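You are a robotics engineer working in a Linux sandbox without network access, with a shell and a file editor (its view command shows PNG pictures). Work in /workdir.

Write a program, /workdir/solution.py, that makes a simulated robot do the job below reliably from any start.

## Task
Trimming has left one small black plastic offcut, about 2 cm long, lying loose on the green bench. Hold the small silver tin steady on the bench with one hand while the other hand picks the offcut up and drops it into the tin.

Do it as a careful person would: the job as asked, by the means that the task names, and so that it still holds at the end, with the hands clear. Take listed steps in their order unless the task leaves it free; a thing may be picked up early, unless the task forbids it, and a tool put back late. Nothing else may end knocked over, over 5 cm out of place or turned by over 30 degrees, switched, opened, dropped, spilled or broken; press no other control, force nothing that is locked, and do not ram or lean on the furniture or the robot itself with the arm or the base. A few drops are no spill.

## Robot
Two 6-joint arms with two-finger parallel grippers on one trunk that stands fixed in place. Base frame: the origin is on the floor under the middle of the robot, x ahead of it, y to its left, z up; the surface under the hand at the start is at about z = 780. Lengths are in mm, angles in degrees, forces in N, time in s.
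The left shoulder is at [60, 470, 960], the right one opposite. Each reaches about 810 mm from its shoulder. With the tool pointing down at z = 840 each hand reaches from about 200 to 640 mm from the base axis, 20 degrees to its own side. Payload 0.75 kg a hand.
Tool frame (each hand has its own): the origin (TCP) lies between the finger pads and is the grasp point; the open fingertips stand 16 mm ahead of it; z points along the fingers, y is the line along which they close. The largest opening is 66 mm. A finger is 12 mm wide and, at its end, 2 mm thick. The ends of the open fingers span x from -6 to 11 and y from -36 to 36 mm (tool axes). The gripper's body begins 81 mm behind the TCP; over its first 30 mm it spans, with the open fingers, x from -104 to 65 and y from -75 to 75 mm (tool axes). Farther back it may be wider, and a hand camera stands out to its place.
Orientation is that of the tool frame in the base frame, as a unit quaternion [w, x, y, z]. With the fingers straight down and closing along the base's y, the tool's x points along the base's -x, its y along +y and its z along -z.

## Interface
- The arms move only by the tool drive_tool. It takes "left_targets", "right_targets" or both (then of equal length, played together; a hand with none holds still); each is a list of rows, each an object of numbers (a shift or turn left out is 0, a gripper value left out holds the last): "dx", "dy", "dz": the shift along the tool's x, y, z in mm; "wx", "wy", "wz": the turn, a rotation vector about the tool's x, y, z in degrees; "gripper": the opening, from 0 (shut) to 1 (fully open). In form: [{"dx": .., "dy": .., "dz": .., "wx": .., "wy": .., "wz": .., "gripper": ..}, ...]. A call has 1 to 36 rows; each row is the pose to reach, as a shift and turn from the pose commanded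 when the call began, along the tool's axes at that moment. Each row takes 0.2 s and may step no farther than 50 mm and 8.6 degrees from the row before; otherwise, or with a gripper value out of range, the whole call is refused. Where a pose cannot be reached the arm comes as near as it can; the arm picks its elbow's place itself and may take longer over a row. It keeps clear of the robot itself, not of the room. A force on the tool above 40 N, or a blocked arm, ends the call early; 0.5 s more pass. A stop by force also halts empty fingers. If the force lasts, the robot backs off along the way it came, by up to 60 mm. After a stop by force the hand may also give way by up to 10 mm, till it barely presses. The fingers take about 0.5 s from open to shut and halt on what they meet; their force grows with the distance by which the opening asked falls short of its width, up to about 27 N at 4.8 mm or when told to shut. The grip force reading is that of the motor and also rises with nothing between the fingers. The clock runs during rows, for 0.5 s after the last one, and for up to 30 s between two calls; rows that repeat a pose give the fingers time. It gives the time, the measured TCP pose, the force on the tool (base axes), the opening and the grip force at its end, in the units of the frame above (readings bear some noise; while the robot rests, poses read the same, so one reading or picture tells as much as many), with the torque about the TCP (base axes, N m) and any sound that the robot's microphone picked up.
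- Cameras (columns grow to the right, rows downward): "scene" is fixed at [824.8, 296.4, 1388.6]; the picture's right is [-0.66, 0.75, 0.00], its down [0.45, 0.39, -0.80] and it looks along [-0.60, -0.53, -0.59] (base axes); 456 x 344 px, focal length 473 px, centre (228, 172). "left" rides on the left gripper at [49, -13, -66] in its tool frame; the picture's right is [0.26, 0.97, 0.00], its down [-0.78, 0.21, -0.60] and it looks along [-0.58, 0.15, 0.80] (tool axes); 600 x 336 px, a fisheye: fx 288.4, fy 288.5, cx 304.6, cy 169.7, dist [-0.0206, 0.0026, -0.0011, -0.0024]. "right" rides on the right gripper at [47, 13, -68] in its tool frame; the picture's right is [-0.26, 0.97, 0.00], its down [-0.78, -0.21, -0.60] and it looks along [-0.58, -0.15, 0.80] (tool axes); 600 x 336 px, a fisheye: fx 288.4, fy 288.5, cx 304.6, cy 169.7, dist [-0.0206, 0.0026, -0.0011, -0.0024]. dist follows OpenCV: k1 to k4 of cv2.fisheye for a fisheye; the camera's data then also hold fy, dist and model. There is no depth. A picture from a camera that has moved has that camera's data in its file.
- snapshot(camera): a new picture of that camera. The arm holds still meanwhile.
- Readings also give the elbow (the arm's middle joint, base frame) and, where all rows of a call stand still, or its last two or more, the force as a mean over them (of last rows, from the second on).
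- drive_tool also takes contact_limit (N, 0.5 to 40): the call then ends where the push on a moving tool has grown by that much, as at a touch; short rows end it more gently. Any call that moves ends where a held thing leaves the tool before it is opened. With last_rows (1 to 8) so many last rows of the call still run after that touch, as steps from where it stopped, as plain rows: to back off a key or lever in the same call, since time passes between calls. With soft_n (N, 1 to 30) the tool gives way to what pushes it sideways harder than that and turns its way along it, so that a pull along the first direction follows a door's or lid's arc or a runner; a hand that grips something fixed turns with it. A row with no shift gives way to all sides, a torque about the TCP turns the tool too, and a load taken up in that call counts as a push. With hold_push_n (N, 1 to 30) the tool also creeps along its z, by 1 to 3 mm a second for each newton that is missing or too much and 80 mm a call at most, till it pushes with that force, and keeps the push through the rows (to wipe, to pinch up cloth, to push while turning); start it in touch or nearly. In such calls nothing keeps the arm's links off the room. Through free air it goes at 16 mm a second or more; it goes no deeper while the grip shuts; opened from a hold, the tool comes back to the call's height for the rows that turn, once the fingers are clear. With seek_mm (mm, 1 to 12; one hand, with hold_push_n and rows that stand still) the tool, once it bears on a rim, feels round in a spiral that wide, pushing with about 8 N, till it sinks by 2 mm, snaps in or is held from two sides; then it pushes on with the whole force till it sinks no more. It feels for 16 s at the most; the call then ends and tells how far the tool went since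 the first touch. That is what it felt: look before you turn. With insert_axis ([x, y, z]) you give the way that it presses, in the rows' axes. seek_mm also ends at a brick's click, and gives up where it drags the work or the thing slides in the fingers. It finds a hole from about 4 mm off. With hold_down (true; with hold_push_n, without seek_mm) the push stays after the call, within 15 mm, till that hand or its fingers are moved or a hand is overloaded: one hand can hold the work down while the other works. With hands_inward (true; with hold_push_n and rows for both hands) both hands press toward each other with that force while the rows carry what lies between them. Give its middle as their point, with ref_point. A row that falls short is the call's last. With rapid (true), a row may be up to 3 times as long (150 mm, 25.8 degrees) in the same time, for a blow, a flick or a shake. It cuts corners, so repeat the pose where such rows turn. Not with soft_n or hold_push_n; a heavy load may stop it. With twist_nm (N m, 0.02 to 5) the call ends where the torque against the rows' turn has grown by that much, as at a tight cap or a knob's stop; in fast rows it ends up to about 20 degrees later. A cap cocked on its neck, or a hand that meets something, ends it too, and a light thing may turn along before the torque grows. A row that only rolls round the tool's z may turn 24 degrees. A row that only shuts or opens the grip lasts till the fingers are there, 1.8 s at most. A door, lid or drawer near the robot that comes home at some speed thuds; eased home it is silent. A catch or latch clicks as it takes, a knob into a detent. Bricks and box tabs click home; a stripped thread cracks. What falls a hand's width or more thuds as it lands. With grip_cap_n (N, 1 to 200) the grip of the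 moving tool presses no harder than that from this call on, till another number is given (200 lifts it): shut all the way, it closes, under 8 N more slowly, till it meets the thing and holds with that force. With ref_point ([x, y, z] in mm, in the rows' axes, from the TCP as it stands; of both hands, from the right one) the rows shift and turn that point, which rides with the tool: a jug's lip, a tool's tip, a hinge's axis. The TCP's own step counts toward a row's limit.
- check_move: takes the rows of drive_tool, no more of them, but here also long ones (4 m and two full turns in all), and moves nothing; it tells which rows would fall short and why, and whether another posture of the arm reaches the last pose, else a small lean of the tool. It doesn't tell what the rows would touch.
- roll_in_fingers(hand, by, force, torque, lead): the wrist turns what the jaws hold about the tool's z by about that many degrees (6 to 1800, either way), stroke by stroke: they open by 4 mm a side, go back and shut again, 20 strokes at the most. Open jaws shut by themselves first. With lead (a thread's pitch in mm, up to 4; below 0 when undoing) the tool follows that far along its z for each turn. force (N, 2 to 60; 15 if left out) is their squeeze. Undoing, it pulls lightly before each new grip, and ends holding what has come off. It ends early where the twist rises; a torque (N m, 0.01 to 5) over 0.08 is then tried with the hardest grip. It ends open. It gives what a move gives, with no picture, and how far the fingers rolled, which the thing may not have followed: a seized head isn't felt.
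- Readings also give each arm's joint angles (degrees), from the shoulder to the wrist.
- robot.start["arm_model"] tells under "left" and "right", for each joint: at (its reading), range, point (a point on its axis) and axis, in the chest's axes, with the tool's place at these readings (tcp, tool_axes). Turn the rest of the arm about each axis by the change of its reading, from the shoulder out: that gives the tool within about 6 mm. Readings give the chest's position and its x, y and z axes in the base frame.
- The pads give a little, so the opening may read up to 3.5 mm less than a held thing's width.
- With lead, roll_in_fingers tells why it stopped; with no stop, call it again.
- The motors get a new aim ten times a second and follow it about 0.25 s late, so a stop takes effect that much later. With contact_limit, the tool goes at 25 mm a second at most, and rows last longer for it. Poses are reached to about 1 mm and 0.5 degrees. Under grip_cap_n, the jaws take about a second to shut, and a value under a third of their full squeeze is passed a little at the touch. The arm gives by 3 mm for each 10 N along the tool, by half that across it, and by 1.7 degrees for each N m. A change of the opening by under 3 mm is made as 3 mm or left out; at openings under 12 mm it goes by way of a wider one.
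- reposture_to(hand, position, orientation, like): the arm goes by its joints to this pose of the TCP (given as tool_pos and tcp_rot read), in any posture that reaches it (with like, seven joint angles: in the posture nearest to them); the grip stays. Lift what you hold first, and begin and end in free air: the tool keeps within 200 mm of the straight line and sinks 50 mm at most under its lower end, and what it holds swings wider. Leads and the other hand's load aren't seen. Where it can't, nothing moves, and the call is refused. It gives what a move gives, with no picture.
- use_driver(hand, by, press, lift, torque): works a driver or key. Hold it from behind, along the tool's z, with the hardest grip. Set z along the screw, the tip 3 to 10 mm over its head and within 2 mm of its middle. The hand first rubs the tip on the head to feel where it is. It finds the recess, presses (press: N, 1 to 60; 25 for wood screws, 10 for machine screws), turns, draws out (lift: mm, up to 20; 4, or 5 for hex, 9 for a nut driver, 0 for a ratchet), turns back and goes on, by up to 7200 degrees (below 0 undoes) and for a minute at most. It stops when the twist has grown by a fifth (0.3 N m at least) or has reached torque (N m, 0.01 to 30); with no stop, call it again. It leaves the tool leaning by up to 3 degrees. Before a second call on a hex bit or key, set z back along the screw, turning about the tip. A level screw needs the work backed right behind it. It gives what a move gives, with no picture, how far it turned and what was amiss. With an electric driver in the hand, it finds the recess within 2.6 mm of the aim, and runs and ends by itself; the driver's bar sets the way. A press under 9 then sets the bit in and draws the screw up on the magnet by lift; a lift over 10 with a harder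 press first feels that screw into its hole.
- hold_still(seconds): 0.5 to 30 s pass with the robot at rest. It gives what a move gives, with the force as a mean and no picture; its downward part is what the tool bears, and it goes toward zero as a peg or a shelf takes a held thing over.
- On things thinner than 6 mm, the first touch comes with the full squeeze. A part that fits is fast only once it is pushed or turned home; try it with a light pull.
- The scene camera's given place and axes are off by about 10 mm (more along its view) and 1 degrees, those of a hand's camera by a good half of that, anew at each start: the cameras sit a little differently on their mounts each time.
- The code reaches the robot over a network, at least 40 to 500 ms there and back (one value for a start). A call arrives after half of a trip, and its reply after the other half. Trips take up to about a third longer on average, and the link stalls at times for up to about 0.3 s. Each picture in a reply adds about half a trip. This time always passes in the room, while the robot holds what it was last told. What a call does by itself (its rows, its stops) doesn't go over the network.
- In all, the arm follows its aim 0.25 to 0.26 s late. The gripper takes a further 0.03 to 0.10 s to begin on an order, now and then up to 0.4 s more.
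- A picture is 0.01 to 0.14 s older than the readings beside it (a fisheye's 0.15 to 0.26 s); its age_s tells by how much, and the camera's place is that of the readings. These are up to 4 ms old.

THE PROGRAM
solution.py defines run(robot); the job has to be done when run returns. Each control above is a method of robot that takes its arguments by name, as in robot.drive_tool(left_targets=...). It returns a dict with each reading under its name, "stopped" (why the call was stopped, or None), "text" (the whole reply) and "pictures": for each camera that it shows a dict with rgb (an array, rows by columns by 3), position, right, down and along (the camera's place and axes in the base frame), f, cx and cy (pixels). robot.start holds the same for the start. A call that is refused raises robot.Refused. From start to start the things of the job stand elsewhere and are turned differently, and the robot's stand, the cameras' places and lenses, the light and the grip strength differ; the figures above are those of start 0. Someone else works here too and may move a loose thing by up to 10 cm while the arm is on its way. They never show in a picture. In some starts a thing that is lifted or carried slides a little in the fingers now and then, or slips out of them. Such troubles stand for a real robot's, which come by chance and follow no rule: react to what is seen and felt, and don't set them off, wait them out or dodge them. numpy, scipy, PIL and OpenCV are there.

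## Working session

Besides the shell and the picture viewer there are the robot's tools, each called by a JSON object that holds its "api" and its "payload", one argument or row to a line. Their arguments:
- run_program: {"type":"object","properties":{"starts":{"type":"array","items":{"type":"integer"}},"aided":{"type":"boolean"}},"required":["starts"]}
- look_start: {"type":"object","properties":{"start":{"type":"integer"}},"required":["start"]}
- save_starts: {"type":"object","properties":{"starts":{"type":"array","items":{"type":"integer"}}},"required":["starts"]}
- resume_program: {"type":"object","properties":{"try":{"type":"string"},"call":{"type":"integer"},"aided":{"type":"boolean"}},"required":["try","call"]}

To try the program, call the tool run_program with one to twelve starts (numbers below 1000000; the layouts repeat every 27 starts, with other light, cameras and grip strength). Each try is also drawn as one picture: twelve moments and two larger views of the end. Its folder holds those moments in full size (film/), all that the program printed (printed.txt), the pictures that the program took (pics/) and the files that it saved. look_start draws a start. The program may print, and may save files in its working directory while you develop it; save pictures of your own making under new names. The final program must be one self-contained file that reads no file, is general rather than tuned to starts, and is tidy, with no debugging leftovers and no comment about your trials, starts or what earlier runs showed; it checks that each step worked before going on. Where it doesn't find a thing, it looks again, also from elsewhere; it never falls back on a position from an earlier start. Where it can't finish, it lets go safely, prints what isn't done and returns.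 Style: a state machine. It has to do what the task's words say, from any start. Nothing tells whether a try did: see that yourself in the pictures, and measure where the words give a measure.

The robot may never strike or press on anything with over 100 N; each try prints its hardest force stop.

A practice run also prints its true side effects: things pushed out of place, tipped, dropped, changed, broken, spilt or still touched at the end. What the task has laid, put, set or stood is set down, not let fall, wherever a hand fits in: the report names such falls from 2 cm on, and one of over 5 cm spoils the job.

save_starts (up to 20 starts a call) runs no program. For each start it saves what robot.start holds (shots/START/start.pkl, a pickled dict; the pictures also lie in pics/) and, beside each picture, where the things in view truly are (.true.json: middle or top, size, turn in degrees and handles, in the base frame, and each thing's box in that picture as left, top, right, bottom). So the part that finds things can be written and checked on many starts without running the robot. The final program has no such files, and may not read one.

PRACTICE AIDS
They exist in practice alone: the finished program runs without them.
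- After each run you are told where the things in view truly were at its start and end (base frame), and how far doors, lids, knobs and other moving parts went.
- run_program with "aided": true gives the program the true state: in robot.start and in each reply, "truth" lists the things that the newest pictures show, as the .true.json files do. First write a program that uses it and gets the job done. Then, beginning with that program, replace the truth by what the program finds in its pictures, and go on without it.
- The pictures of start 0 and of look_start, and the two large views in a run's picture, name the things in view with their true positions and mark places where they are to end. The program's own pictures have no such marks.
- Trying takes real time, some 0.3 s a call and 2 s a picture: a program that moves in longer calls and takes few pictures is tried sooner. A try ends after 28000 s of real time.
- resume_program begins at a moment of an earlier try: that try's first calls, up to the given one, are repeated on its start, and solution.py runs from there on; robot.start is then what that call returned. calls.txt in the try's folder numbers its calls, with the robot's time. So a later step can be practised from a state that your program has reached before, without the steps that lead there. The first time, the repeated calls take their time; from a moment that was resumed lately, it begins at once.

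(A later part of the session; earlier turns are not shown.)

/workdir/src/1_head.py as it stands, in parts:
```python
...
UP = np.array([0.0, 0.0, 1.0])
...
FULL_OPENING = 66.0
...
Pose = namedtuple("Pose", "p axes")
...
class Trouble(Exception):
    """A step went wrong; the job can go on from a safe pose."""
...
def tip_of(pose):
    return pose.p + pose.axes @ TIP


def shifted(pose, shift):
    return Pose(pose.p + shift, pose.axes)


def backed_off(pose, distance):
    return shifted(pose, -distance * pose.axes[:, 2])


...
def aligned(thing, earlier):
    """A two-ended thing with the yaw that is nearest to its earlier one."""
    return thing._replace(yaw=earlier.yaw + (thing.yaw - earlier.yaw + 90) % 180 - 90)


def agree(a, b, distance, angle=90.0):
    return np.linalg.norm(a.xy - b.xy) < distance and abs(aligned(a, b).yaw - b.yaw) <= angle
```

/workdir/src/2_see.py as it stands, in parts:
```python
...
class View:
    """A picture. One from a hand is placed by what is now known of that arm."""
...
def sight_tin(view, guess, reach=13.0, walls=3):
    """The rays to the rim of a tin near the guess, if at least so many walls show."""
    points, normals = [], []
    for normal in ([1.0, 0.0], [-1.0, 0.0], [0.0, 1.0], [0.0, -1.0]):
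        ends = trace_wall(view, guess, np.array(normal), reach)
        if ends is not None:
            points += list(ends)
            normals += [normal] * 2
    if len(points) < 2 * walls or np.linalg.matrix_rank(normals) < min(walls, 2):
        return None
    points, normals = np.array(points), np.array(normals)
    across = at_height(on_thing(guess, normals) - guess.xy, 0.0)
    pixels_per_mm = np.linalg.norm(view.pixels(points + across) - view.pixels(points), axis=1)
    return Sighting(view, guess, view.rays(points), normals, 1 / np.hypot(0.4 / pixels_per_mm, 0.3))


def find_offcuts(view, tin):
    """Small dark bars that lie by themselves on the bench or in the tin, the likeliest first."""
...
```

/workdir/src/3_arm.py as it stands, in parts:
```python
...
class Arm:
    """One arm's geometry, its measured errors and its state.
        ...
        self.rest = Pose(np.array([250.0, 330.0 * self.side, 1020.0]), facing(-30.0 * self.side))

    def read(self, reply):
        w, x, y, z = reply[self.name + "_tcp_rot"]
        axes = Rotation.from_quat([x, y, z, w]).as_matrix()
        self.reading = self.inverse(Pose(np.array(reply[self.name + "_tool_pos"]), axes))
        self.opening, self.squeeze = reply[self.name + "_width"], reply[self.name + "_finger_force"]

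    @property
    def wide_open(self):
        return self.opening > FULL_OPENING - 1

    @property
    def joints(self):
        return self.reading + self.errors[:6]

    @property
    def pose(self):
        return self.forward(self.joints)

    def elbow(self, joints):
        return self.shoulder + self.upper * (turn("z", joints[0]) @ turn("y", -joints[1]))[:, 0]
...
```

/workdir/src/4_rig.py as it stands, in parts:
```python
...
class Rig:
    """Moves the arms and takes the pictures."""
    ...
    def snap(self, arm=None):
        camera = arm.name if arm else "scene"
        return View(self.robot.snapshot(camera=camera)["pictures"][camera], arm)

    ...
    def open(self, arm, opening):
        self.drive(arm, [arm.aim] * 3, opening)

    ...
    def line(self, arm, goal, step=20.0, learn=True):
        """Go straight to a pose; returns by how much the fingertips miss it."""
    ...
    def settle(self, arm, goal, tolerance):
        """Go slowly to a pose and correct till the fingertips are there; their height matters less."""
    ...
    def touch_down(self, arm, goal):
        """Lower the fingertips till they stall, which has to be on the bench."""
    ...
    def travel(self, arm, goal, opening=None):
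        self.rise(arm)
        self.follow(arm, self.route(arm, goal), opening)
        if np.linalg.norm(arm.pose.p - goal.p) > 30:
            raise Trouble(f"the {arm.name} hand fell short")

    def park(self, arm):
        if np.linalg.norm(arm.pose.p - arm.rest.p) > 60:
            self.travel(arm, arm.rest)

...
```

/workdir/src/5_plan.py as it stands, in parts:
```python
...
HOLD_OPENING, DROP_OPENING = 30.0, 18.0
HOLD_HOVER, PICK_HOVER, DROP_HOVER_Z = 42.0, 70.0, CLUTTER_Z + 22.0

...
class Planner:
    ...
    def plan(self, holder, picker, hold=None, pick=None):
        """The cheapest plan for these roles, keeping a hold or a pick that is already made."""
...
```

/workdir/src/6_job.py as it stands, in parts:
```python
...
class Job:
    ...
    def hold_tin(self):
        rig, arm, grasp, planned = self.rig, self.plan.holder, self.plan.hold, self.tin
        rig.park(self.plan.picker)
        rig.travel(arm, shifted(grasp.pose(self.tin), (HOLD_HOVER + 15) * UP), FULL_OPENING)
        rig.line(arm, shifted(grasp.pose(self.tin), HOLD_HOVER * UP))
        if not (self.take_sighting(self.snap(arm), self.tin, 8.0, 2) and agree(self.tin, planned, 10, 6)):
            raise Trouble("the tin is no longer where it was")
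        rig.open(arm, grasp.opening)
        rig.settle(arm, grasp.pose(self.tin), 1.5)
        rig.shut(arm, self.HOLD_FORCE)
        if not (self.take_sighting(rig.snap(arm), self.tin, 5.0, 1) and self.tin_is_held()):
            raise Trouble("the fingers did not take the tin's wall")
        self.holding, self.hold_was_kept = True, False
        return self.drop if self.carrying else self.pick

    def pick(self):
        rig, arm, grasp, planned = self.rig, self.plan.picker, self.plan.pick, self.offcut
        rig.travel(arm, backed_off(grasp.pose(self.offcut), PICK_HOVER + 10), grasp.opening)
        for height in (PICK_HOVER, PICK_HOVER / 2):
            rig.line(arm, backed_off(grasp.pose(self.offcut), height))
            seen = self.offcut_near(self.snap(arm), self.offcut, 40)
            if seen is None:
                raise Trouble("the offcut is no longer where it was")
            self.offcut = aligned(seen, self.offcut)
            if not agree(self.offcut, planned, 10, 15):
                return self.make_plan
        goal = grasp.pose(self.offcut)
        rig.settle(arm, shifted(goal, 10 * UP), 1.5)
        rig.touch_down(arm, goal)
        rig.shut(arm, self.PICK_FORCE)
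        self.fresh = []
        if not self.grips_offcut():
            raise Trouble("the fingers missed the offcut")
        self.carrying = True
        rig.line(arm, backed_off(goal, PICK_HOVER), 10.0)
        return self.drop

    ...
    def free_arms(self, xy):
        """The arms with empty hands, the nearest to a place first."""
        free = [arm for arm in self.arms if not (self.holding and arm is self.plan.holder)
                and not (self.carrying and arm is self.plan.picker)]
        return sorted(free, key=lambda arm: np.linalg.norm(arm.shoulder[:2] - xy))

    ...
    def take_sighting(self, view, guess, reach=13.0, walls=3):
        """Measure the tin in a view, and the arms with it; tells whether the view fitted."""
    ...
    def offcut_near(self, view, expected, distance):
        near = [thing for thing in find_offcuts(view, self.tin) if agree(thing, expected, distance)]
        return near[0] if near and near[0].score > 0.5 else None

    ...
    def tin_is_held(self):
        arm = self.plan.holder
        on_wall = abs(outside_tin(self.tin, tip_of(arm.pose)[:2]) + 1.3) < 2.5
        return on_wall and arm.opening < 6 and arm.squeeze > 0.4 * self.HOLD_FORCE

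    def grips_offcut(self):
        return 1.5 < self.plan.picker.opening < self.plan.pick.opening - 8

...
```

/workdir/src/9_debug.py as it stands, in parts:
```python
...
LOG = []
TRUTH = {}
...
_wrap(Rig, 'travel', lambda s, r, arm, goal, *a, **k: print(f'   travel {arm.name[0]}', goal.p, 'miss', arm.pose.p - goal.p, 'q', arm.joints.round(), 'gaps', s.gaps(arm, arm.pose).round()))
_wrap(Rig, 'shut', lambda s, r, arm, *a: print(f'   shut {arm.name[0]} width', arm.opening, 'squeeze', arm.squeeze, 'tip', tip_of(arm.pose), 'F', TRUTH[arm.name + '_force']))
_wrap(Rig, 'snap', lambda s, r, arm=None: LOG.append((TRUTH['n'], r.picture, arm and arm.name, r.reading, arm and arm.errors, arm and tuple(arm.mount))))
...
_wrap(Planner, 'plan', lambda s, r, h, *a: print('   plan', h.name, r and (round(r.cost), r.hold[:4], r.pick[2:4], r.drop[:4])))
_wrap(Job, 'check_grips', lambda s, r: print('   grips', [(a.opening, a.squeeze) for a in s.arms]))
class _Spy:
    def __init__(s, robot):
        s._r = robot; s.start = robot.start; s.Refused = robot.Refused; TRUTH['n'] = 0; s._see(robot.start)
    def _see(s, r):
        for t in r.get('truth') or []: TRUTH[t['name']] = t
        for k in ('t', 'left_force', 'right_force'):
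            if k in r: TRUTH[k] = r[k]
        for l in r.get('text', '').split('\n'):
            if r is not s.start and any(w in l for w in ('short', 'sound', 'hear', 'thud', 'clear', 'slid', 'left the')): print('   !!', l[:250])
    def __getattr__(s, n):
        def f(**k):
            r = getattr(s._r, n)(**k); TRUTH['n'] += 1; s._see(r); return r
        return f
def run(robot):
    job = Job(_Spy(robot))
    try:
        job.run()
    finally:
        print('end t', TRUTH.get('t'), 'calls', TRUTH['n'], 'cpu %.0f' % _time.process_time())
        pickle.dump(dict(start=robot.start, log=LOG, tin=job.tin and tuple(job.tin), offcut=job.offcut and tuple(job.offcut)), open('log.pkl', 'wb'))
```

```bash
cd /workdir && cat > rs.sh <<'EOF'
#!/bin/bash
for d in runs/$1*; do echo "### $d"; grep -E '^[a-z_]+: |^Done|^Not|!!|plan |False|offcut [0-9]+ None|shut|^end|Error|Trace' $d/printed.txt | cut -c1-210; done
EOF
chmod +x rs.sh; ./rs.sh 009; cat runs/009_start0/printed.txt | cut -c1-200 | sed -n 18,75p
```

```text
### runs/009_start0
== make_plan t 39.4 call 18
   plan left (61, (array([ 58.4, -11.2]), 797.0, 270, -30), (15, -10), (array([-16.,  17.]), 810.0, 270, 34))
   plan right None
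   sighting 22 False guess 0.93 walls - [415.5 -43.6] 167.0 misfit 0.9 truth [407.0, 10.0, 797.0] 79.0 [-1.1  0.5 -0.7  0.6 -2.   0.6  0.   0.2  0. ] mount 1.00
hold_tin: the tin is no longer where it was
== make_plan t 73.0 call 31
   plan left (58, (array([-58.4, -11.2]), 797.0, 270, -30), (0, -10), (array([16., 17.]), 810.0, 270, 34))
   plan right None
   shut l width 2.3 squeeze 16.9 tip [463.2   3.4 795.1] F [-1.2, -0.8, -0.8]
   sighting 41 False guess 0.31 walls - [404.9   5.6] 167.4 misfit 0.3 truth [405.0, 11.0, 798.0] 79.0 [-1.1  0.2 -0.3  0.5 -1.9  0.8  0.   0.2  0. ] mount 1.00
hold_tin: the fingers did not take the tin's wall
== make_plan t 115.6 call 51
   plan left (59, (array([ 58.4, -11.2]), 797.0, 270, -30), (0, -10), (array([-16.,  17.]), 810.0, 270, 34))
   plan right None
   shut l width 2.3 squeeze 16.4 tip [349.1  28.1 796.2] F [3.2, -2.4, 6.6]
   sighting 59 False guess 0.77 walls - [403.9   4.8] 168.0 misfit 0.8 truth [406.0, 11.0, 797.0] 79.0 [-1.1  0.4 -0.5  0.5 -2.2  0.4  0.1  0.2 -0. ] mount 1.00
hold_tin: the fingers did not take the tin's wall
== make_plan t 159.1 call 69
   plan left (57, (array([-58.4, -11.2]), 797.0, 270, -30), (0, -10), (array([16., 17.]), 810.0, 270, 34))
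   plan right None
   shut l width 2.3 squeeze 16.7 tip [462.5   4.1 795.4] F [-10.3, 7.7, 3.7]
   shut r width 4.2 squeeze 13.1 tip [ 536.6 -213.3  781.7] F [-4.4, -2.7, 11.3]
Done: the offcut is in the tin.
end t 224.9 calls 99 cpu 33
### runs/009_start10
== make_plan t 39.6 call 18
   plan left (55, (array([58.4, 11.2]), 797.0, 90, -30), (180, 0), (array([-16., -17.]), 810.0, 90, 34))
   plan right None
   sighting 23 False guess 0.25 walls - [ 369.8 -127.1] 75.9 misfit 0.3 truth [454.0, -84.0, 797.0] -16.0 [ 0.6  0.1  0.6 -2.4  0.2  1.6  0.  -0.   0. ] mount 1.00
hold_tin: the tin is no longer where it was
== make_plan t 68.9 call 31
   plan left (55, (array([58.4, 11.2]), 797.0, 90, -30), (180, 0), (array([-32., -17.]), 810.0, 0, 34))
   plan right None
   shut l width 2.2 squeeze 17.4 tip [464.  -24.3 796.1] F [-0.5, 2.6, 3.5]
   shut r width 4.2 squeeze 14.0 tip [ 375.4 -237.7  778.9] F [-8.5, -7.1, 16.5]
Done: the offcut is in the tin.
end t 136.1 calls 62 cpu 17
### runs/009_start13
== make_plan t 37.4 call 18
   plan left (62, (array([ 26.2, -43.4]), 797.0, 0, -30), (180, -10), (array([-16.,  17.]), 810.0, 300, 34))
   plan right (139, (array([58.4,  8.2]), 797.0, 270, 42), (180, 10), (array([-16., -17.]), 798.0, 270, -20))
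   sighting 23 False guess 2.79 walls - [312.   24.2] 90.7 misfit 2.8 truth [298.0, 77.0, 797.0] -179.0 [-1.2 -0.5  0.3  2.9 -1.2  3.6  0.3  0.1  0.1] mount 1.00
hold_tin: the tin is no longer where it was
== make_plan t 70.7 call 31
   plan left (50, (array([ 58.4, -11.2]), 797.0, 270, -30), (180, -10), (array([-16.,  17.]), 810.0, 300, 34))
   plan right (150, (array([-58.4,  10.2]), 797.0, 270, 34), (90, 30), (array([16.,  0.]), 810.0, 150, 46))
   shut l width 2.3 squeeze 14.9 tip [309.7 135.3 796.6] F [1.3, 0.9, 3.7]
   shut r width 4.3 squeeze 11.0 tip [390.9 -38.4 781.5] F [-8.2, -10.8, 12.2]
Done: the offcut is in the tin.
end t 130.5 calls 59 cpu 23
### runs/009_start20
== make_plan t 44.4 call 19
   plan left (118, (array([ 58.4, -16.2]), 797.0, 270, -10), (180, 0), (array([-32.,  17.]), 821.0, 300, 46))
   plan right None
   shut l width 2.2 squeeze 18.1 tip [517.  205.6 794. ] F [7.7, -3.9, 5.6]
   offcut 31 None truth [336.0, 47.0, 783.0] 157.0
pick: the offcut is no longer where it was
== make_plan t 72.7 call 36
   plan left (83, (array([ 58.4, -16.2]), 797.0, 270, -10), (0, 0), (array([-32.,  17.]), 821.0, 300, 46))
   shut r width 4.3 squeeze 13.1 tip [333.5  44.3 778.8] F [-1.5, -2.1, 10.3]
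Done: the offcut is in the tin.
end t 117.2 calls 57 cpu 10
### runs/009_start23
== make_plan t 45.7 call 18
   plan left (66, (array([ 58.4, -11.2]), 797.0, 270, -30), (0, 10), (array([-32.,  17.]), 810.0, 0, 34))
   plan right (109, (array([58.4, 13.7]), 797.0, 90, -20), (195, 30), (array([-16., -17.]), 810.0, 90, 46))
   shut l width 2.2 squeeze 14.7 tip [316.8  75.8 795.1] F [-7.5, 5.4, 5.8]
   shut r width 4.7 squeeze 12.3 tip [490.8 -63.6 778.8] F [12.1, 8.9, 13.3]
Done: the offcut is in the tin.
end t 118.5 calls 46 cpu 12
### runs/009_start4
== make_plan t 42.9 call 19
   plan left None
   plan right (209, (array([-58.4,   8.2]), 797.0, 270, 42), (90, 30), (array([ 32., -17.]), 810.0, 330, -20))
   shut r width 2.3 squeeze 17.2 tip [444.2 126.3 796.5] F [13.2, 28.5, 0.6]
   shut l width 18.4 squeeze 10.1 tip [530.7 117.  782.6] F [-0.6, 0.6, 11.8]
Done: the offcut is in the tin.
end t 115.4 calls 56 cpu 10
   travel r [ 521.9 -214.5  909.6] miss [-2.9 -0.3 -2.2] q [ 29.  41. -51.  -0.  80.  -0.] gaps [ 71. 303.  78. 445.]
   offcut 18 (array([ 533.2, -213.9]), 102, np.float64(0.96)) truth [539.0, -209.0, 783.0] -78.0
== make_plan t 39.4 call 18
   plan left (61, (array([ 58.4, -11.2]), 797.0, 270, -30), (15, -10), (array([-16.,  17.]), 810.0, 270, 34))
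   plan right None
== hold_tin t 39.4 call 18
   travel r [ 250. -330. 1020.] miss [-1.2 -1.6  2.2] q [  36.  102. -110.    0.   82.    6.] gaps [186. 182. 351. 502.]
   travel l [363.7  -8.4 866.5] miss [ 1.3  0.3 -1.3] q [ -49.   42.  -66.  -31.   51. -109.] gaps [ 32. 150. 243. 279.]
   line l tip [361.1 -19.5 839. ] miss [-0.2  0.2 -2.3] rot [-0.1  0.1 -0.2] F [-0.1, 1.0, 5.1] lag [ 0.4  0.5 -1.5 -0.3]
   sighting 22 False guess 0.93 walls - [415.5 -43.6] 167.0 misfit 0.9 truth [407.0, 10.0, 797.0] 79.0 [-1.1  0.5 -0.7  0.6 -2.   0.6  0.   0.2  0. ] mount 1.00
hold_tin: the tin is no longer where it was
== recover t 51.0 call 22
== find_tin t 51.0 call 22
   travel l [ 250.  330. 1020.] miss [-3.4  1.8  3.6] q [ -36.  103. -110.   -1.   82.   -6.] gaps [187. 183. 353. 507.]
   travel r [ 364.1 -105.2 1027.4] miss [ 0.3 -0.7 -2.8] q [ 50.  55. -52.  -0.  93.   0.] gaps [188. 242. 252. 288.]
== measure t 58.5 call 25
   travel r [ 250. -330. 1020.] miss [-1.5 -0.8  3.2] q [  36.  103. -110.    0.   82.    6.] gaps [187. 183. 352. 507.]
   travel l [381.8  36.6 970.6] miss [-0.5 -0.2  0.7] q [-53.  38. -34.  -0.  94.  -0.] gaps [135. 220. 239. 228.]
   sighting 28 True guess 1.00 walls 4 [404.3   6.1] 167.5 misfit 0.2 truth [407.0, 10.0, 797.0] 79.0 [-1.1  0.4 -0.6  0.6 -2.   0.6  0.   0.2  0. ] mount 1.00
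== find_offcut t 65.6 call 28
   travel l [ 250.  330. 1020.] miss [-1.5  1.2  1.3] q [ -36.  103. -110.   -0.   82.   -6.] gaps [185. 181. 351. 506.]
   travel r [ 502.8 -230.8  909.6] miss [-4.6 -1.1 -1.1] q [ 28.  47. -61.   0.  76.   0.] gaps [ 72. 301.  99. 457.]
   offcut 31 (array([ 533.4, -214.9]), 101, np.float64(0.96)) truth [539.0, -209.0, 783.0] -78.0
== make_plan t 73.0 call 31
   plan left (58, (array([-58.4, -11.2]), 797.0, 270, -30), (0, -10), (array([16., 17.]), 810.0, 270, 34))
   plan right None
== hold_tin t 73.0 call 31
   travel r [ 250. -330. 1020.] miss [-1.1 -1.6  3.6] q [  36.  103. -109.   -0.   82.    6.] gaps [187. 183. 351. 506.]
   travel l [466.2  15.5 866.5] miss [-1.5  1.   0.3] q [ -40.   30.  -44.  -30.   64. -107.] gaps [ 34. 245. 143. 325.]
   line l tip [463.8   4.4 839. ] miss [-1.4  0.8  1.1] rot [-0.  -0.3  0. ] F [3.2, -1.8, 4.1] lag [ 0.7  0.1 -1.5 -0.3]
   sighting 35 True guess 0.17 walls 4 [404.9   5.6] 167.4 misfit 0.3 truth [407.0, 10.0, 797.0] 79.0 [-1.1  0.2 -0.3  0.5 -1.9  0.8  0.   0.2  0. ] mount 1.00
   line l tip [464.3   3.8 797. ] miss [-1.9 -0.8 -1.4] rot [-0.4 -0.2 -0.3] F [-4.9, 4.7, 4.8] lag [ 0.5  0.4 -1.5 -0.3]
   line l tip [464.3   3.8 797. ] miss [-0.9 -0.9 -2.2] rot [-0.2  0.2  0.1] F [20.5, -17.9, -5.2] lag [ 0.5  0.5 -1.8 -0.3]
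   line l tip [464.3   3.8 797. ] miss [-1.  -0.6 -2.2] rot [-0.2  0.2 -0. ] F [21.3, -17.5, -6.5] lag [ 0.4  0.5 -1.9 -0.3]
   shut l width 2.3 squeeze 16.9 tip [463.2   3.4 795.1] F [-1.2, -0.8, -0.8]
   sighting 41 False guess 0.31 walls - [404.9   5.6] 167.4 misfit 0.3 truth [405.0, 11.0, 798.0] 79.0 [-1.1  0.2 -0.3  0.5 -1.9  0.8  0.   0.2  0. ] mount 1.00
hold_tin: the fingers did not take the tin's wall
== recover t 94.5 call 41
   line l tip [463.3   3.6 835.8] miss [ 0.1  0.5 -3. ] rot [-0.3 -0.3 -0. ] F [0.4, -1.8, -8.3] lag [ 0.4  0.5 -2.3  0.1]
== find_tin t 98.6 call 43
   travel l [ 358.3   68.3 1029.3] miss [0.2 1.  4.4] q [-53.  49. -41.   0.  98.   0.] gaps [197. 244. 263. 248.]
== measure t 104.9 call 46
   travel l [377.9  38.7 970.6] miss [-1.5 -0.6  0.6] q [-54.  40. -37.   0.  92.  -0.] gaps [135. 215. 245. 229.]
   sighting 48 True guess 1.00 walls 4 [404.3   6.2] 167.4 misfit 1.5 truth [405.0, 11.0, 797.0] 79.0 [-1.1  0.3 -0.4  0.6 -2.   0.9 -0.   0.1 -0. ] mount 1.00
== find_offcut t 107.9 call 48
   travel l [ 250.  330. 1020.] miss [-1.5  1.4  4.6] q [ -36.  104. -110.   -0.   82.   -6.] gaps [188. 184. 353. 507.]
   travel r [ 501.3 -231.1  909.6] miss [ 1.  -1.7 -1.5] q [ 28.  46. -61.   0.  76.  -0.] gaps [ 72. 304.  95. 462.]
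   offcut 51 (array([ 534.1, -215.1]), 101, np.float64(0.98)) truth [539.0, -209.0, 783.0] -78.0
== make_plan t 115.6 call 51
   plan left (59, (array([ 58.4, -11.2]), 797.0, 270, -30), (0, -10), (array([-16.,  17.]), 810.0, 270, 34))
   plan right None
== hold_tin t 115.6 call 51
   travel r [ 250. -330. 1020.] miss [-1.5 -2.2  3.1] q [  36.  103. -110.    0.   82.    6.] gaps [186. 183. 352. 508.]
   travel l [352.2  41.  866.5] miss [-1.9  2.2  1.4] q [ -47.   50.  -81.  -34.   47. -103.] gaps [ 35. 137. 258. 321.]
   line l tip [349.8  29.9 839. ] miss [1.4 0.7 4.7] rot [0.4 0.  0.3] F [-1.9, 0.9, 4.7] lag [ 0.8  0.5 -2.2  0.1]
   sighting 55 True guess 1.50 walls 3 [403.9   4.8] 168.0 misfit 0.8 truth [405.0, 11.0, 797.0] 79.0 [-1.1  0.4 -0.5  0.5 -2.2  0.4  0.1  0.2 -0. ] mount 1.00
   line l tip [349.1  27.9 797. ] miss [-0.3  0.2 -0.5] rot [0.1 0.4 0.1] F [3.0, -0.8, 5.4] lag [ 0.8  0.2 -2.2 -0. ]
   shut l width 2.3 squeeze 16.4 tip [349.1  28.1 796.2] F [3.2, -2.4, 6.6]
```

View /workdir/runs/009_start4/film.png

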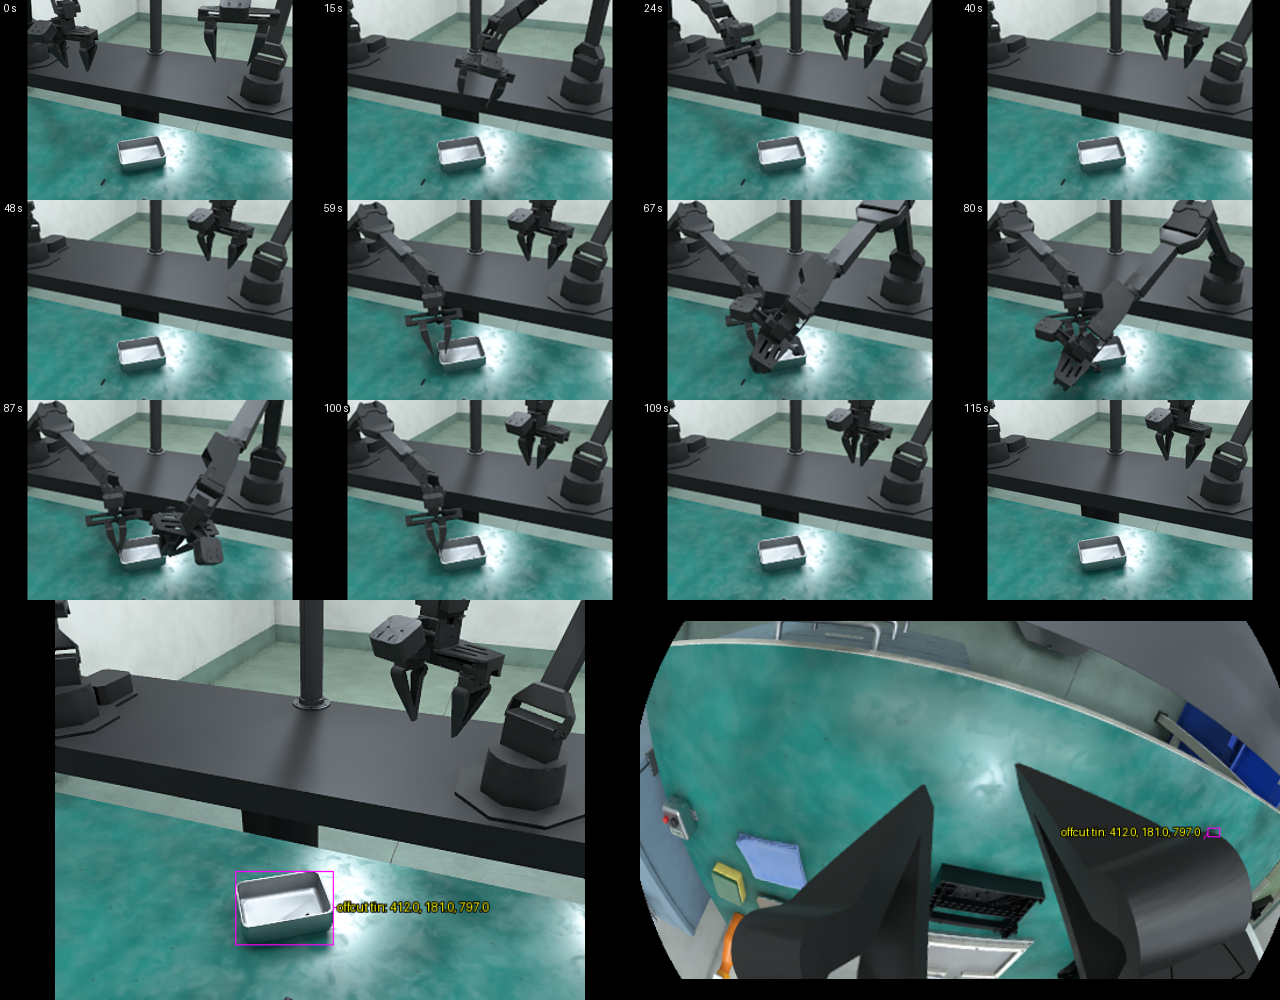

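```bash
cd /workdir && cat > lv.py <<'EOF'
import pickle,sys
exec(''.join(open(f'src/{f}.py').read() for f in ('1_head','2_see','3_arm','4_rig','5_plan')))
np.set_printoptions(precision=1,suppress=True,linewidth=200)
def load(run):
    D=pickle.load(open(f'runs/{run}/log.pkl','rb')); V={}
    for n,pic,name,reading,errors,mount in D['log']:
        if name:
            a=Arm(name,D['start']); a.reading=reading; a.errors=errors; a.mount=Pose(*mount); V[n]=View(pic,a)
        else: V[n]=View(pic)
    return D,V
def show(items,path='/tmp/a.png',cols=2):
    ims=[cv2.copyMakeBorder(np.ascontiguousarray(i[:,:,::-1]).astype(np.uint8),0,max(0,344-i.shape[0]),0,max(0,600-i.shape[1]),0)[:344,:600] for i in items]
    ims+=[ims[0]*0]*(-len(ims)%cols)
    cv2.imwrite(path,np.vstack([np.hstack(ims[i:i+cols]) for i in range(0,len(ims),cols)]))
EOF
python - <<'EOF'
exec(open('lv.py').read())
D,V=load('009_start20'); D0,V0=load('009_start0')
print(find_offcuts(V[31],None))
show([V[31].rgb,V[39].rgb,V0[41].rgb,V0[59].rgb])
EOF
grep -n -B6 -A8 'offcut 31 None' runs/009_start20/printed.txt | cut -c1-200
```

```text
[]
30-   sighting 26 True guess 0.51 walls 3 [529.  146.3] 115.6 misfit 0.7 truth [532.0, 148.0, 797.0] 26.0 [ 0.6  0.1  0.  -2.1  0.9  1.5  0.  -0.1  0. ] mount 1.00
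31-== pick t 57.7 call 26
32-   travel r [334.5  47.  876.5] miss [-0.5 -0.4  0.5] q [ 62.  21. -20.  -0.  91.  85.] gaps [ 40. 147. 260. 131.]
33-   line r tip [331.2  48.4 850. ] miss [-0.2  0.4  1.2] rot [ 0.1  0.  -0.1] F [3.7, 7.6, 6.1] lag [ 0.6  1.1 -1.5 -0.1]
34-   offcut 29 (array([331.2,  45.9]), 155, np.float64(0.99)) truth [336.0, 47.0, 783.0] 157.0
35-   line r tip [331.2  45.9 815. ] miss [ -1.5  -2.9 -10.4] rot [ 0.8  0.1 -0. ] F [7.6, 15.2, 3.3] lag [ 0.3  0.2 -1.6 -0.3]
36:   offcut 31 None truth [336.0, 47.0, 783.0] 157.0
37-pick: the offcut is no longer where it was
38-== recover t 64.8 call 31
39-   line r tip [329.7  43.  835.2] miss [-0.3 -1.3 -4.1] rot [ 0.5 -0.   0.3] F [-2.6, -4.2, -9.0] lag [ 0.2  0.2 -1.8 -0.5]
40-== find_offcut t 66.7 call 32
41-   travel r [ 293.8  -25.3 1027.7] miss [-1.4 -0.2  3.5] q [ 62.  48. -40.  -0.  98.  -0.] gaps [195. 203. 328. 205.]
42-   travel r [317.1  15.9 909.9] miss [ 0.6 -1.   5.7] q [ 62.  36. -40.   0.  85.  -0.] gaps [ 79. 134. 302. 146.]
43-   offcut 36 (array([331.9,  44.6]), 158, np.float64(0.99)) truth [336.0, 47.0, 783.0] 157.0
44-== make_plan t 72.7 call 36
```

View /tmp/a.png

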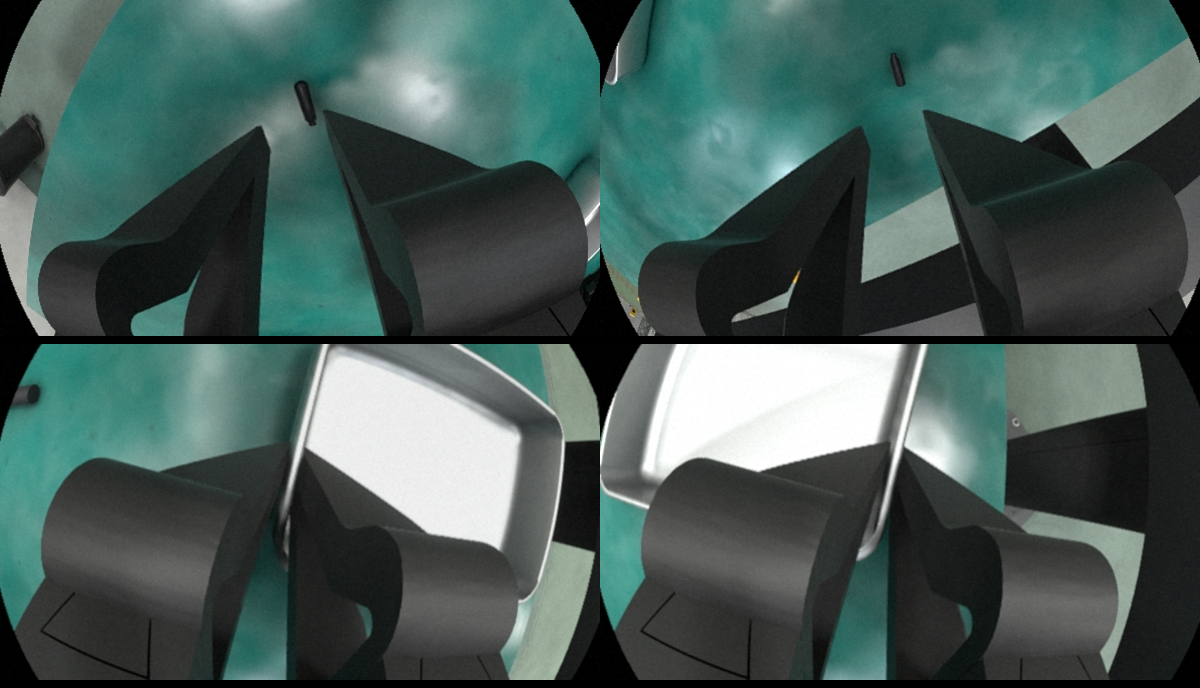

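```bash
cd /workdir && python - <<'EOF'
s=open('/workdir/src/6_job.py').read()
s=s.replace('''        if not (self.take_sighting(rig.snap(arm), self.tin, 5.0, 1) and self.tin_is_held()):
''','''        rig.line(arm, shifted(arm.pose, -3 * UP), learn=False)
        if not self.tin_is_held():
''')
old=s[s.index("        rig.travel(arm, backed_off(grasp.pose(self.offcut), PICK_HOVER + 10)"):s.index("        rig.touch_down(arm, goal)")]
new='''        rig.travel(arm, backed_off(grasp.pose(planned), PICK_HOVER), grasp.opening)
        seen = self.offcut_near(self.snap(arm), planned, 130)
        if seen is None:
            raise Trouble("the offcut is no longer where it was")
        self.offcut = aligned(seen, planned)
        if not agree(seen, planned, 10, 15):
            return self.make_plan
        goal = grasp.pose(self.offcut)
        rig.line(arm, backed_off(goal, PICK_HOVER / 2), 10.0)
        rig.settle(arm, shifted(goal, 10 * UP), 1.5)
'''
s=s.replace(old,new)
s=s.replace('''        rig.travel(arm, shifted(grasp.pose(self.tin), (HOLD_HOVER + 15) * UP), FULL_OPENING)
        rig.line(arm, shifted(grasp.pose(self.tin), HOLD_HOVER * UP))
''','''        rig.travel(arm, shifted(grasp.pose(planned), HOLD_HOVER * UP), FULL_OPENING)
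''')
old=s[s.index("        arm = self.plan.holder\n        on_wall"):s.index("    def grips_offcut")]
new='''        return 0.8 < self.plan.holder.opening < 5.0

'''
s=s.replace(old,new)
s=s.replace("return sorted(free, key=lambda arm: np.linalg.norm(arm.shoulder[:2] - xy))","return sorted(free, key=lambda arm: np.linalg.norm(arm.shoulder[:2] - xy) + 120 * arm.parked)")
s=s.replace('"""The arms with empty hands, the nearest to a place first."""','"""The arms with empty hands, the handiest for a place first."""')
open('/workdir/src/6_job.py','w').write(s)
s=open('/workdir/src/3_arm.py').read()
s=s.replace('''        self.opening, self.squeeze = reply[self.name + "_width"], reply[self.name + "_finger_force"]
''','''        self.opening = reply[self.name + "_width"]
''')
s=s.replace('''    @property
    def joints(self):''','''    @property
    def parked(self):
        return np.linalg.norm(self.pose.p - self.rest.p) < 60

    @property
    def joints(self):''')
open('/workdir/src/3_arm.py','w').write(s)
s=open('/workdir/src/4_rig.py').read()
s=s.replace("if np.linalg.norm(arm.pose.p - arm.rest.p) > 60:","if not arm.parked:")
open('/workdir/src/4_rig.py','w').write(s)
s=open('/workdir/src/5_plan.py').read()
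s=s.replace("HOLD_HOVER, PICK_HOVER, DROP_HOVER_Z = 42.0, 70.0,","HOLD_HOVER, PICK_HOVER, DROP_HOVER_Z = 50.0, 65.0,")
open('/workdir/src/5_plan.py','w').write(s)
s=open('/workdir/src/2_see.py').read()
s=s.replace("np.linalg.matrix_rank(normals) < min(walls, 2):","np.linalg.matrix_rank(normals) < 2:")
open('/workdir/src/2_see.py','w').write(s)
s=open('/workdir/src/9_debug.py').read()
s=s.replace("'squeeze', arm.squeeze, ","").replace("[(a.opening, a.squeeze) for a in s.arms]","[a.opening for a in s.arms], TRUTH.get('offcut tin'), TRUTH.get('plastic offcut')")
s=s.replace("class _Spy:","""DRIVES = []
_drive = Rig.drive
def drive(self, arm, aims, *a, **k):
    before = (arm.name, arm.aim, arm.reading, np.array(aims))
    try: _drive(self, arm, aims, *a, **k)
    finally: DRIVES.append(before + (arm.reading, TRUTH['n'], np.array(tip_of(arm.pose))))
Rig.drive = drive
class _Spy:""").replace("log=LOG,","log=LOG, drives=DRIVES,")
open('/workdir/src/9_debug.py','w').write(s)
EOF
./build.sh
```

```text
1181 solution.py
```

{"api": "run_program", "payload": {
  "starts": [1,2,3,6,7,8,9,11,12,14,15,17],
  "aided": true
}}

```text
start 1: the program ran to its end; ended at 95 s after 43 calls; force stops 0; side effects: none; picture: runs/010_start1/film.png
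truly, at the start (base frame, mm): offcut tin middle [313.0, 114.0, 797.0], turned -50.0 degrees; plastic offcut middle [282.0, -66.0, 783.0], turned -71.0 degrees; plastic frame middle [555.0, -193.0, 798.0], turned -94.0 degrees; sprue nippers middle [563.0, 149.0, 785.0], turned 6.0 degrees; black nipper handle middle [556.0, 191.0, 785.0], turned to 20.0 degrees (shut 0.0, open 20.0)
truly, at the end (base frame, mm): offcut tin middle [313.0, 114.0, 797.0], turned -50.0 degrees; plastic offcut middle [311.0, 94.0, 787.0], turned -78.0 degrees; black nipper handle middle [556.0, 191.0, 785.0], turned to 20.0 degrees (shut 0.0, open 20.0); plastic frame middle [555.0, -193.0, 798.0], turned -94.0 degrees; sprue nippers middle [563.0, 149.0, 785.0], turned 6.0 degrees; top drawer middle [376.0, -525.0, 650.0], slid to 0.0 (shut 0.0, open 380.0)
truly, parts that move: black nipper handle turns from 0 (shut) to 20 (open) degrees: 20 at the start, 20 to 20 on the way, 20 at the end; top drawer slides from 0 (shut) to 380 (open) mm: 0 at the start, 0 to 0 on the way, 0 at the end
9, -0.1, 5.4] lag [ 1.   0.2 -1.4 -0.3]
   line r tip [278.1 -66.3 777. ] miss [0.1 0.8 2.4] rot [ 0.  -0.  -0.1] F [2.1, -0.2, 8.8] lag [ 1.   0.2 -1.4 -0.3]
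   line r tip [278.1 -66.3 774. ] miss [0.3 0.9 5.4] rot [ 0.  -0.  -0.1] F [0.3, -1.0, 15.3] lag [ 1.   0.2 -1.4 -0.3]
   shut r width 4.5 tip [273.7 -65.7 779.4] F [-2.0, -2.4, 20.2]
   line r tip [278.1 -66.3 845. ] miss [-0.8 -0.3 -0.5] rot [-0.   0.1  0. ] F [0.7, 2.2, -9.5] lag [ 1.   0.1 -1.4 -0.5]
== drop t 72.9 call 33
   grips [2.2, 4.5] {'name': 'offcut tin', 'centre': [313.0, 114.0, 797.0], 'size': [90.0, 120.0, 35.0], 'yaw': -50.0, 'tilt': 0, 'foot_top_z': [780.0, 815.0]} {'name': 'plastic offcut', 'centre': [281.0, -67.0, 847.0], 'size': [19.0, 6.0, 5.0], 'yaw': -72.0, 'tilt': 36, 'foot_top_z': [843.0, 851.0]}
   travel r [308.4  85.5 857.7] miss [ 1.1 -1.3 -2.4] q [ 59.  36. -60.  32.  45. -61.] gaps [ 19. 115. 299.  57.]
   grips [2.2, 4.5] {'name': 'offcut tin', 'centre': [313.0, 114.0, 797.0], 'size': [90.0, 120.0, 35.0], 'yaw': -50.0, 'tilt': 0, 'foot_top_z': [780.0, 815.0]} {'name': 'plastic offcut', 'centre': [314.0, 88.0, 842.0], 'size': [19.0, 6.0, 5.0], 'yaw': -80.0, 'tilt': 47, 'foot_top_z': [834.0, 850.0]}
   line r tip [307.2  91.6 810. ] miss [ 0.2  0.  -1.4] rot [-0.2  0.6 -0.2] F [2.0, 1.8, 5.7] lag [ 0.7  0.7 -1.5 -0.3]
   grips [2.2, 4.5] {'name': 'offcut tin', 'centre': [313.0, 114.0, 797.0], 'size': [90.0, 120.0, 35.0], 'yaw': -50.0, 'tilt': 0, 'foot_top_z': [780.0, 815.0]} {'name': 'plastic offcut', 'centre': [313.0, 89.0, 811.0], 'size': [19.0, 6.0, 5.0], 'yaw': -80.0, 'tilt': 47, 'foot_top_z': [803.0, 820.0]}
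   line r tip [306.3  91.4 835.7] miss [-0.7 -1.9 -5.7] rot [-0.5  0.6  0. ] F [1.0, 0.0, -8.7] lag [ 0.6  0.7 -1.9 -0.3]
   travel r [ 250. -330. 1020.] miss [-3.5  0.   3.5] q [  36.  103. -110.    1.   82.    6.] gaps [187. 187. 353. 450.]
== check t 83.5 call 38
   line l tip [299.4 165.  835.7] miss [ 0.8 -0.3  2. ] rot [ 0.1 -0.  -0.3] F [1.3, -0.4, -9.0] lag [ 0.7  0.4 -1.3 -0.1]
   travel l [315.8 104.1 974.6] miss [ 0.9 -0.  -2.5] q [-55.  45. -48.  -0. 107.   0.] gaps [137. 170. 287. 261.]
   sighting 42 True guess 0.93 walls 4 [308.8 114.5] 41.0 misfit 1.3 truth [313.0, 114.0, 797.0] -50.0 [-0.7  0.1 -0.1  1.6  1.1 -1.7  0.1  0.  -0. ] mount 1.00
== finish t 91.9 call 42
   travel l [ 250.  330. 1020.] miss [-0.5  1.3  3.5] q [ -36.  102. -109.    0.   82.   -6.] gaps [187. 183. 351. 507.]
Done: the offcut is in the tin.
end t 95.3 calls 43 cpu 10

start 2: the program ran to its end; ended at 99 s after 44 calls; force stops 0; side effects: none; picture: runs/010_start2/film.png
truly, at the start (base frame, mm): offcut tin middle [302.0, 30.0, 797.0], turned 105.0 degrees; plastic offcut middle [302.0, -240.0, 783.0], turned 5.0 degrees; sprue nippers middle [473.0, 101.0, 785.0], turned 6.0 degrees; black nipper handle middle [466.0, 143.0, 785.0], turned to 20.0 degrees (shut 0.0, open 20.0); plastic frame middle [605.0, -193.0, 798.0], turned -94.0 degrees
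truly, at the end (base frame, mm): offcut tin middle [302.0, 29.0, 797.0], turned 105.0 degrees; plastic offcut middle [291.0, 6.0, 787.0], turned 16.0 degrees; black nipper handle middle [466.0, 143.0, 785.0], turned to 20.0 degrees (shut 0.0, open 20.0); sprue nippers middle [473.0, 101.0, 785.0], turned 6.0 degrees; plastic frame middle [605.0, -193.0, 798.0], turned -94.0 degrees
truly, parts that move: black nipper handle turns from 0 (shut) to 20 (open) degrees: 20 at the start, 20 to 20 on the way, 20 at the end; top drawer slides from 0 (shut) to 380 (open) mm: 0 at the start, 0 to 0 on the way, 0 at the end; middle drawer slides from 0 (shut) to 380 (open) mm: 0 at the start, 0 to 0 on the way, 0 at the end
9] lag [ 0.6  0.7 -1.5 -0.2]
   line r tip [ 301.2 -240.5  774. ] miss [ 1.  -1.   5.2] rot [-0.1  0.  -0.1] F [0.2, -1.5, 21.8] lag [ 0.6  0.7 -1.5 -0.2]
   shut r width 4.4 tip [ 302.3 -240.   779. ] F [-4.7, -5.1, 18.0]
   line r tip [ 301.2 -240.5  845. ] miss [-0.6 -0.4  0.9] rot [ 0.1 -0.1 -0.4] F [-1.7, -0.1, -9.7] lag [ 0.6  0.6 -1.3 -0.3]
== drop t 73.7 call 33
   grips [2.6, 4.4] {'name': 'offcut tin', 'centre': [302.0, 29.0, 797.0], 'size': [90.0, 120.0, 35.0], 'yaw': 105.0, 'tilt': 0, 'foot_top_z': [780.0, 815.0]} {'name': 'plastic offcut', 'centre': [300.0, -241.0, 850.0], 'size': [19.0, 6.0, 5.0], 'yaw': 5.0, 'tilt': 1, 'foot_top_z': [847.0, 852.0]}
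   travel r [286.6   7.6 857.7] miss [ 0.2 -2.2 -3.7] q [ 75.  47. -79. -42.  47.  86.] gaps [ 18.  46. 374.  46.]
   grips [2.6, 4.4] {'name': 'offcut tin', 'centre': [302.0, 29.0, 797.0], 'size': [90.0, 120.0, 35.0], 'yaw': 105.0, 'tilt': 0, 'foot_top_z': [780.0, 815.0]} {'name': 'plastic offcut', 'centre': [289.0, 6.0, 839.0], 'size': [19.0, 6.0, 5.0], 'yaw': 16.0, 'tilt': 34, 'foot_top_z': [831.0, 847.0]}
   line r tip [292.6   9.2 810. ] miss [ 0.2 -1.2 -4.4] rot [ 0.3 -0.1 -0.9] F [0.5, 6.0, 5.2] lag [ 0.3  0.5 -1.4 -0.3]
   grips [2.6, 4.4] {'name': 'offcut tin', 'centre': [302.0, 29.0, 797.0], 'size': [90.0, 120.0, 35.0], 'yaw': 105.0, 'tilt': 0, 'foot_top_z': [780.0, 815.0]} {'name': 'plastic offcut', 'centre': [289.0, 7.0, 806.0], 'size': [19.0, 6.0, 5.0], 'yaw': 16.0, 'tilt': 34, 'foot_top_z': [798.0, 814.0]}
   line r tip [293.2   7.5 835.9] miss [ 0.5 -3.2 -8.1] rot [ 1.1  0.5 -0.1] F [-0.3, -3.1, -9.0] lag [ 0.1  0.5 -2.1 -0.2]
   line r tip [293.7   4.3 836. ] miss [-0.8 -0.1 -1.8] rot [-0.1 -0.   0. ] F [0.7, -3.0, -9.7] lag [ 0.1  0.5 -2.2 -0.4]
   travel r [ 250. -330. 1020.] miss [-2.1  0.8  4.6] q [  37.  103. -110.    0.   82.    6.] gaps [188. 188. 353. 351.]
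== check t 86.9 call 39
   line l tip [317.   77.9 835.8] miss [-0.8  0.7 -3.3] rot [-0.2  0.2  0.3] F [-0.4, -1.8, -9.2] lag [ 0.6  0.6 -1.8 -0.3]
   travel l [296.2  43.  974.3] miss [ 0.7  0.7 -0.2] q [-61.  43. -43.   0. 100.  -0.] gaps [138. 157. 316. 197.]
   sighting 43 True guess 1.00 walls 4 [303.9  29.6] 15.4 misfit 0.7 truth [302.0, 29.0, 797.0] 105.0 [-0.1 -0.3  0.6  0.1  0.1  1.6  0.2  0.   0. ] mount 1.00
== finish t 94.8 call 43
   travel l [ 250.  330. 1020.] miss [-3.3  2.2  0.7] q [ -36.  103. -110.   -0.   82.   -6.] gaps [184. 180. 353. 506.]
Done: the offcut is in the tin.
end t 98.6 calls 44 cpu 10

start 3: the program ran to its end; ended at 117 s after 62 calls; force stops 1, the hardest at 41 N; side effects: none; picture: runs/010_start3/film.png
truly, at the start (base frame, mm): offcut tin middle [354.0, 80.0, 797.0], turned 13.0 degrees; plastic offcut middle [516.0, -60.0, 783.0], turned -87.0 degrees; plastic frame middle [605.0, -193.0, 798.0], turned -94.0 degrees
truly, at the end (base frame, mm): offcut tin middle [397.0, 158.0, 797.0], turned 11.0 degrees; plastic offcut middle [377.0, 125.0, 787.0], turned -107.0 degrees; plastic frame middle [605.0, -193.0, 798.0], turned -94.0 degrees
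truly, parts that move: black nipper handle turns from 0 (shut) to 20 (open) degrees: 20 at the start, 20 to 20 on the way, 20 at the end; gauge switch slides from 0 (shut) to 18 (open) mm: 0 at the start, 0 to 0 on the way, 0 at the end
 6.1] lag [-1.1  2.2 -2.8  1.2]
   line r tip [513.3 -62.2 775.7] miss [3.4 2.5 6.2] rot [ 0.8 -0.5 -0.4] F [-20.7, -14.3, 4.0] lag [-1.1  2.2 -2.8  1.2]
   shut r width 4.4 tip [518.2 -59.  781.9] F [-19.8, -14.5, 2.7]
   line r tip [514.2 -84.4 842.8] miss [-1.6 -0.7 -6.9] rot [-0.6  0.4 -0.3] F [23.4, 17.1, -5.0] lag [-1.2  2.2 -3.3  1.2]
== drop t 94.6 call 51
   grips [2.2, 4.4] {'name': 'offcut tin', 'centre': [396.0, 157.0, 797.0], 'size': [90.0, 120.0, 35.0], 'yaw': 12.0, 'tilt': 0, 'foot_top_z': [780.0, 815.0]} {'name': 'plastic offcut', 'centre': [515.0, -85.0, 837.0], 'size': [19.0, 6.0, 5.0], 'yaw': -87.0, 'tilt': 89, 'foot_top_z': [834.0, 840.0]}
   travel r [370.9 119.3 857.7] miss [ 3.5 -0.   4. ] q [ 60.  29. -45.   9.  40. -17.] gaps [ 25. 143. 263.  49.]
   grips [2.2, 4.4] {'name': 'offcut tin', 'centre': [396.0, 157.0, 797.0], 'size': [90.0, 120.0, 35.0], 'yaw': 12.0, 'tilt': 0, 'foot_top_z': [780.0, 815.0]} {'name': 'plastic offcut', 'centre': [378.0, 125.0, 846.0], 'size': [19.0, 6.0, 5.0], 'yaw': -108.0, 'tilt': 88, 'foot_top_z': [841.0, 852.0]}
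   line r tip [372.9 125.3 810. ] miss [ 2.5 -0.5  6. ] rot [ 0.4 -0.7 -0.1] F [3.1, 4.3, 5.6] lag [-0.6  1.7 -3.2  1.1]
   line r tip [372.9 125.3 810. ] miss [ 0.3 -1.5  0.3] rot [-0.1 -0.1 -0.3] F [-11.6, -20.5, 1.8] lag [-0.3  1.6 -3.1  0.6]
   grips [2.2, 4.4] {'name': 'offcut tin', 'centre': [396.0, 157.0, 797.0], 'size': [90.0, 120.0, 35.0], 'yaw': 12.0, 'tilt': 0, 'foot_top_z': [780.0, 815.0]} {'name': 'plastic offcut', 'centre': [375.0, 123.0, 811.0], 'size': [19.0, 6.0, 5.0], 'yaw': -108.0, 'tilt': 88, 'foot_top_z': [806.0, 816.0]}
   line r tip [376.6 122.1 835.8] miss [-2.3  1.7 -0.3] rot [ 0.   0.2 -0.4] F [1.3, 1.1, -9.0] lag [-0.4  1.7 -3.3  0.9]
   travel r [ 250. -330. 1020.] miss [ 0.1 -0.9  1.6] q [  36.  103. -110.    0.   81.    6.] gaps [185. 186. 351. 468.]
== check t 107.5 call 57
   line l tip [386.5 205.6 835.6] miss [-1.3 -0.6 -0.6] rot [0.2 0.2 0.1] F [-2.9, 0.8, -9.0] lag [ 1.5  0.2 -1.5 -0.5]
   travel l [395.7 135.  974.5] miss [ 1.   1.5 -5.4] q [-45.  37. -35.   0. 113.  -0.] gaps [135. 233. 192. 316.]
   sighting 61 True guess 0.93 walls 4 [391.8 147.1] 99.8 misfit 1.0 truth [397.0, 158.0, 797.0] 11.0 [-0.4  0.5 -0.3 -3.6 -0.8  3.7 -0.1  0.2  0. ] mount 1.00
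== finish t 113.2 call 61
   travel l [ 250.  330. 1020.] miss [1.7 0.7 5.9] q [ -36.  103. -109.    0.   82.   -7.] gaps [189. 187. 349. 507.]
Done: the offcut is in the tin.
end t 116.8 calls 62 cpu 14

start 6: the program ran to its end; ended at 109 s after 45 calls; force stops 0; side effects: none; picture: runs/010_start6/film.png
truly, at the start (base frame, mm): offcut tin middle [462.0, -99.0, 797.0], turned 170.0 degrees; sprue nippers middle [663.0, -10.0, 785.0], turned 6.0 degrees; black nipper handle middle [656.0, 32.0, 785.0], turned to 20.0 degrees (shut 0.0, open 20.0); plastic frame middle [655.0, -243.0, 798.0], turned -94.0 degrees
truly, at the end (base frame, mm): offcut tin middle [462.0, -99.0, 797.0], turned 171.0 degrees; plastic offcut middle [462.0, -99.0, 787.0], turned -101.0 degrees
truly, parts that move: black nipper handle turns from 0 (shut) to 20 (open) degrees: 20 at the start, 20 to 20 on the way, 20 at the end
.2]
   line r tip [ 541.6 -218.3  774. ] miss [ 0.2 -0.3  6.2] rot [0.1 0.1 0. ] F [-5.7, -4.1, 13.1] lag [ 0.3  0.6 -1.6 -0.2]
   shut r width 4.4 tip [ 543.2 -220.9  780. ] F [-1.7, -2.7, 13.7]
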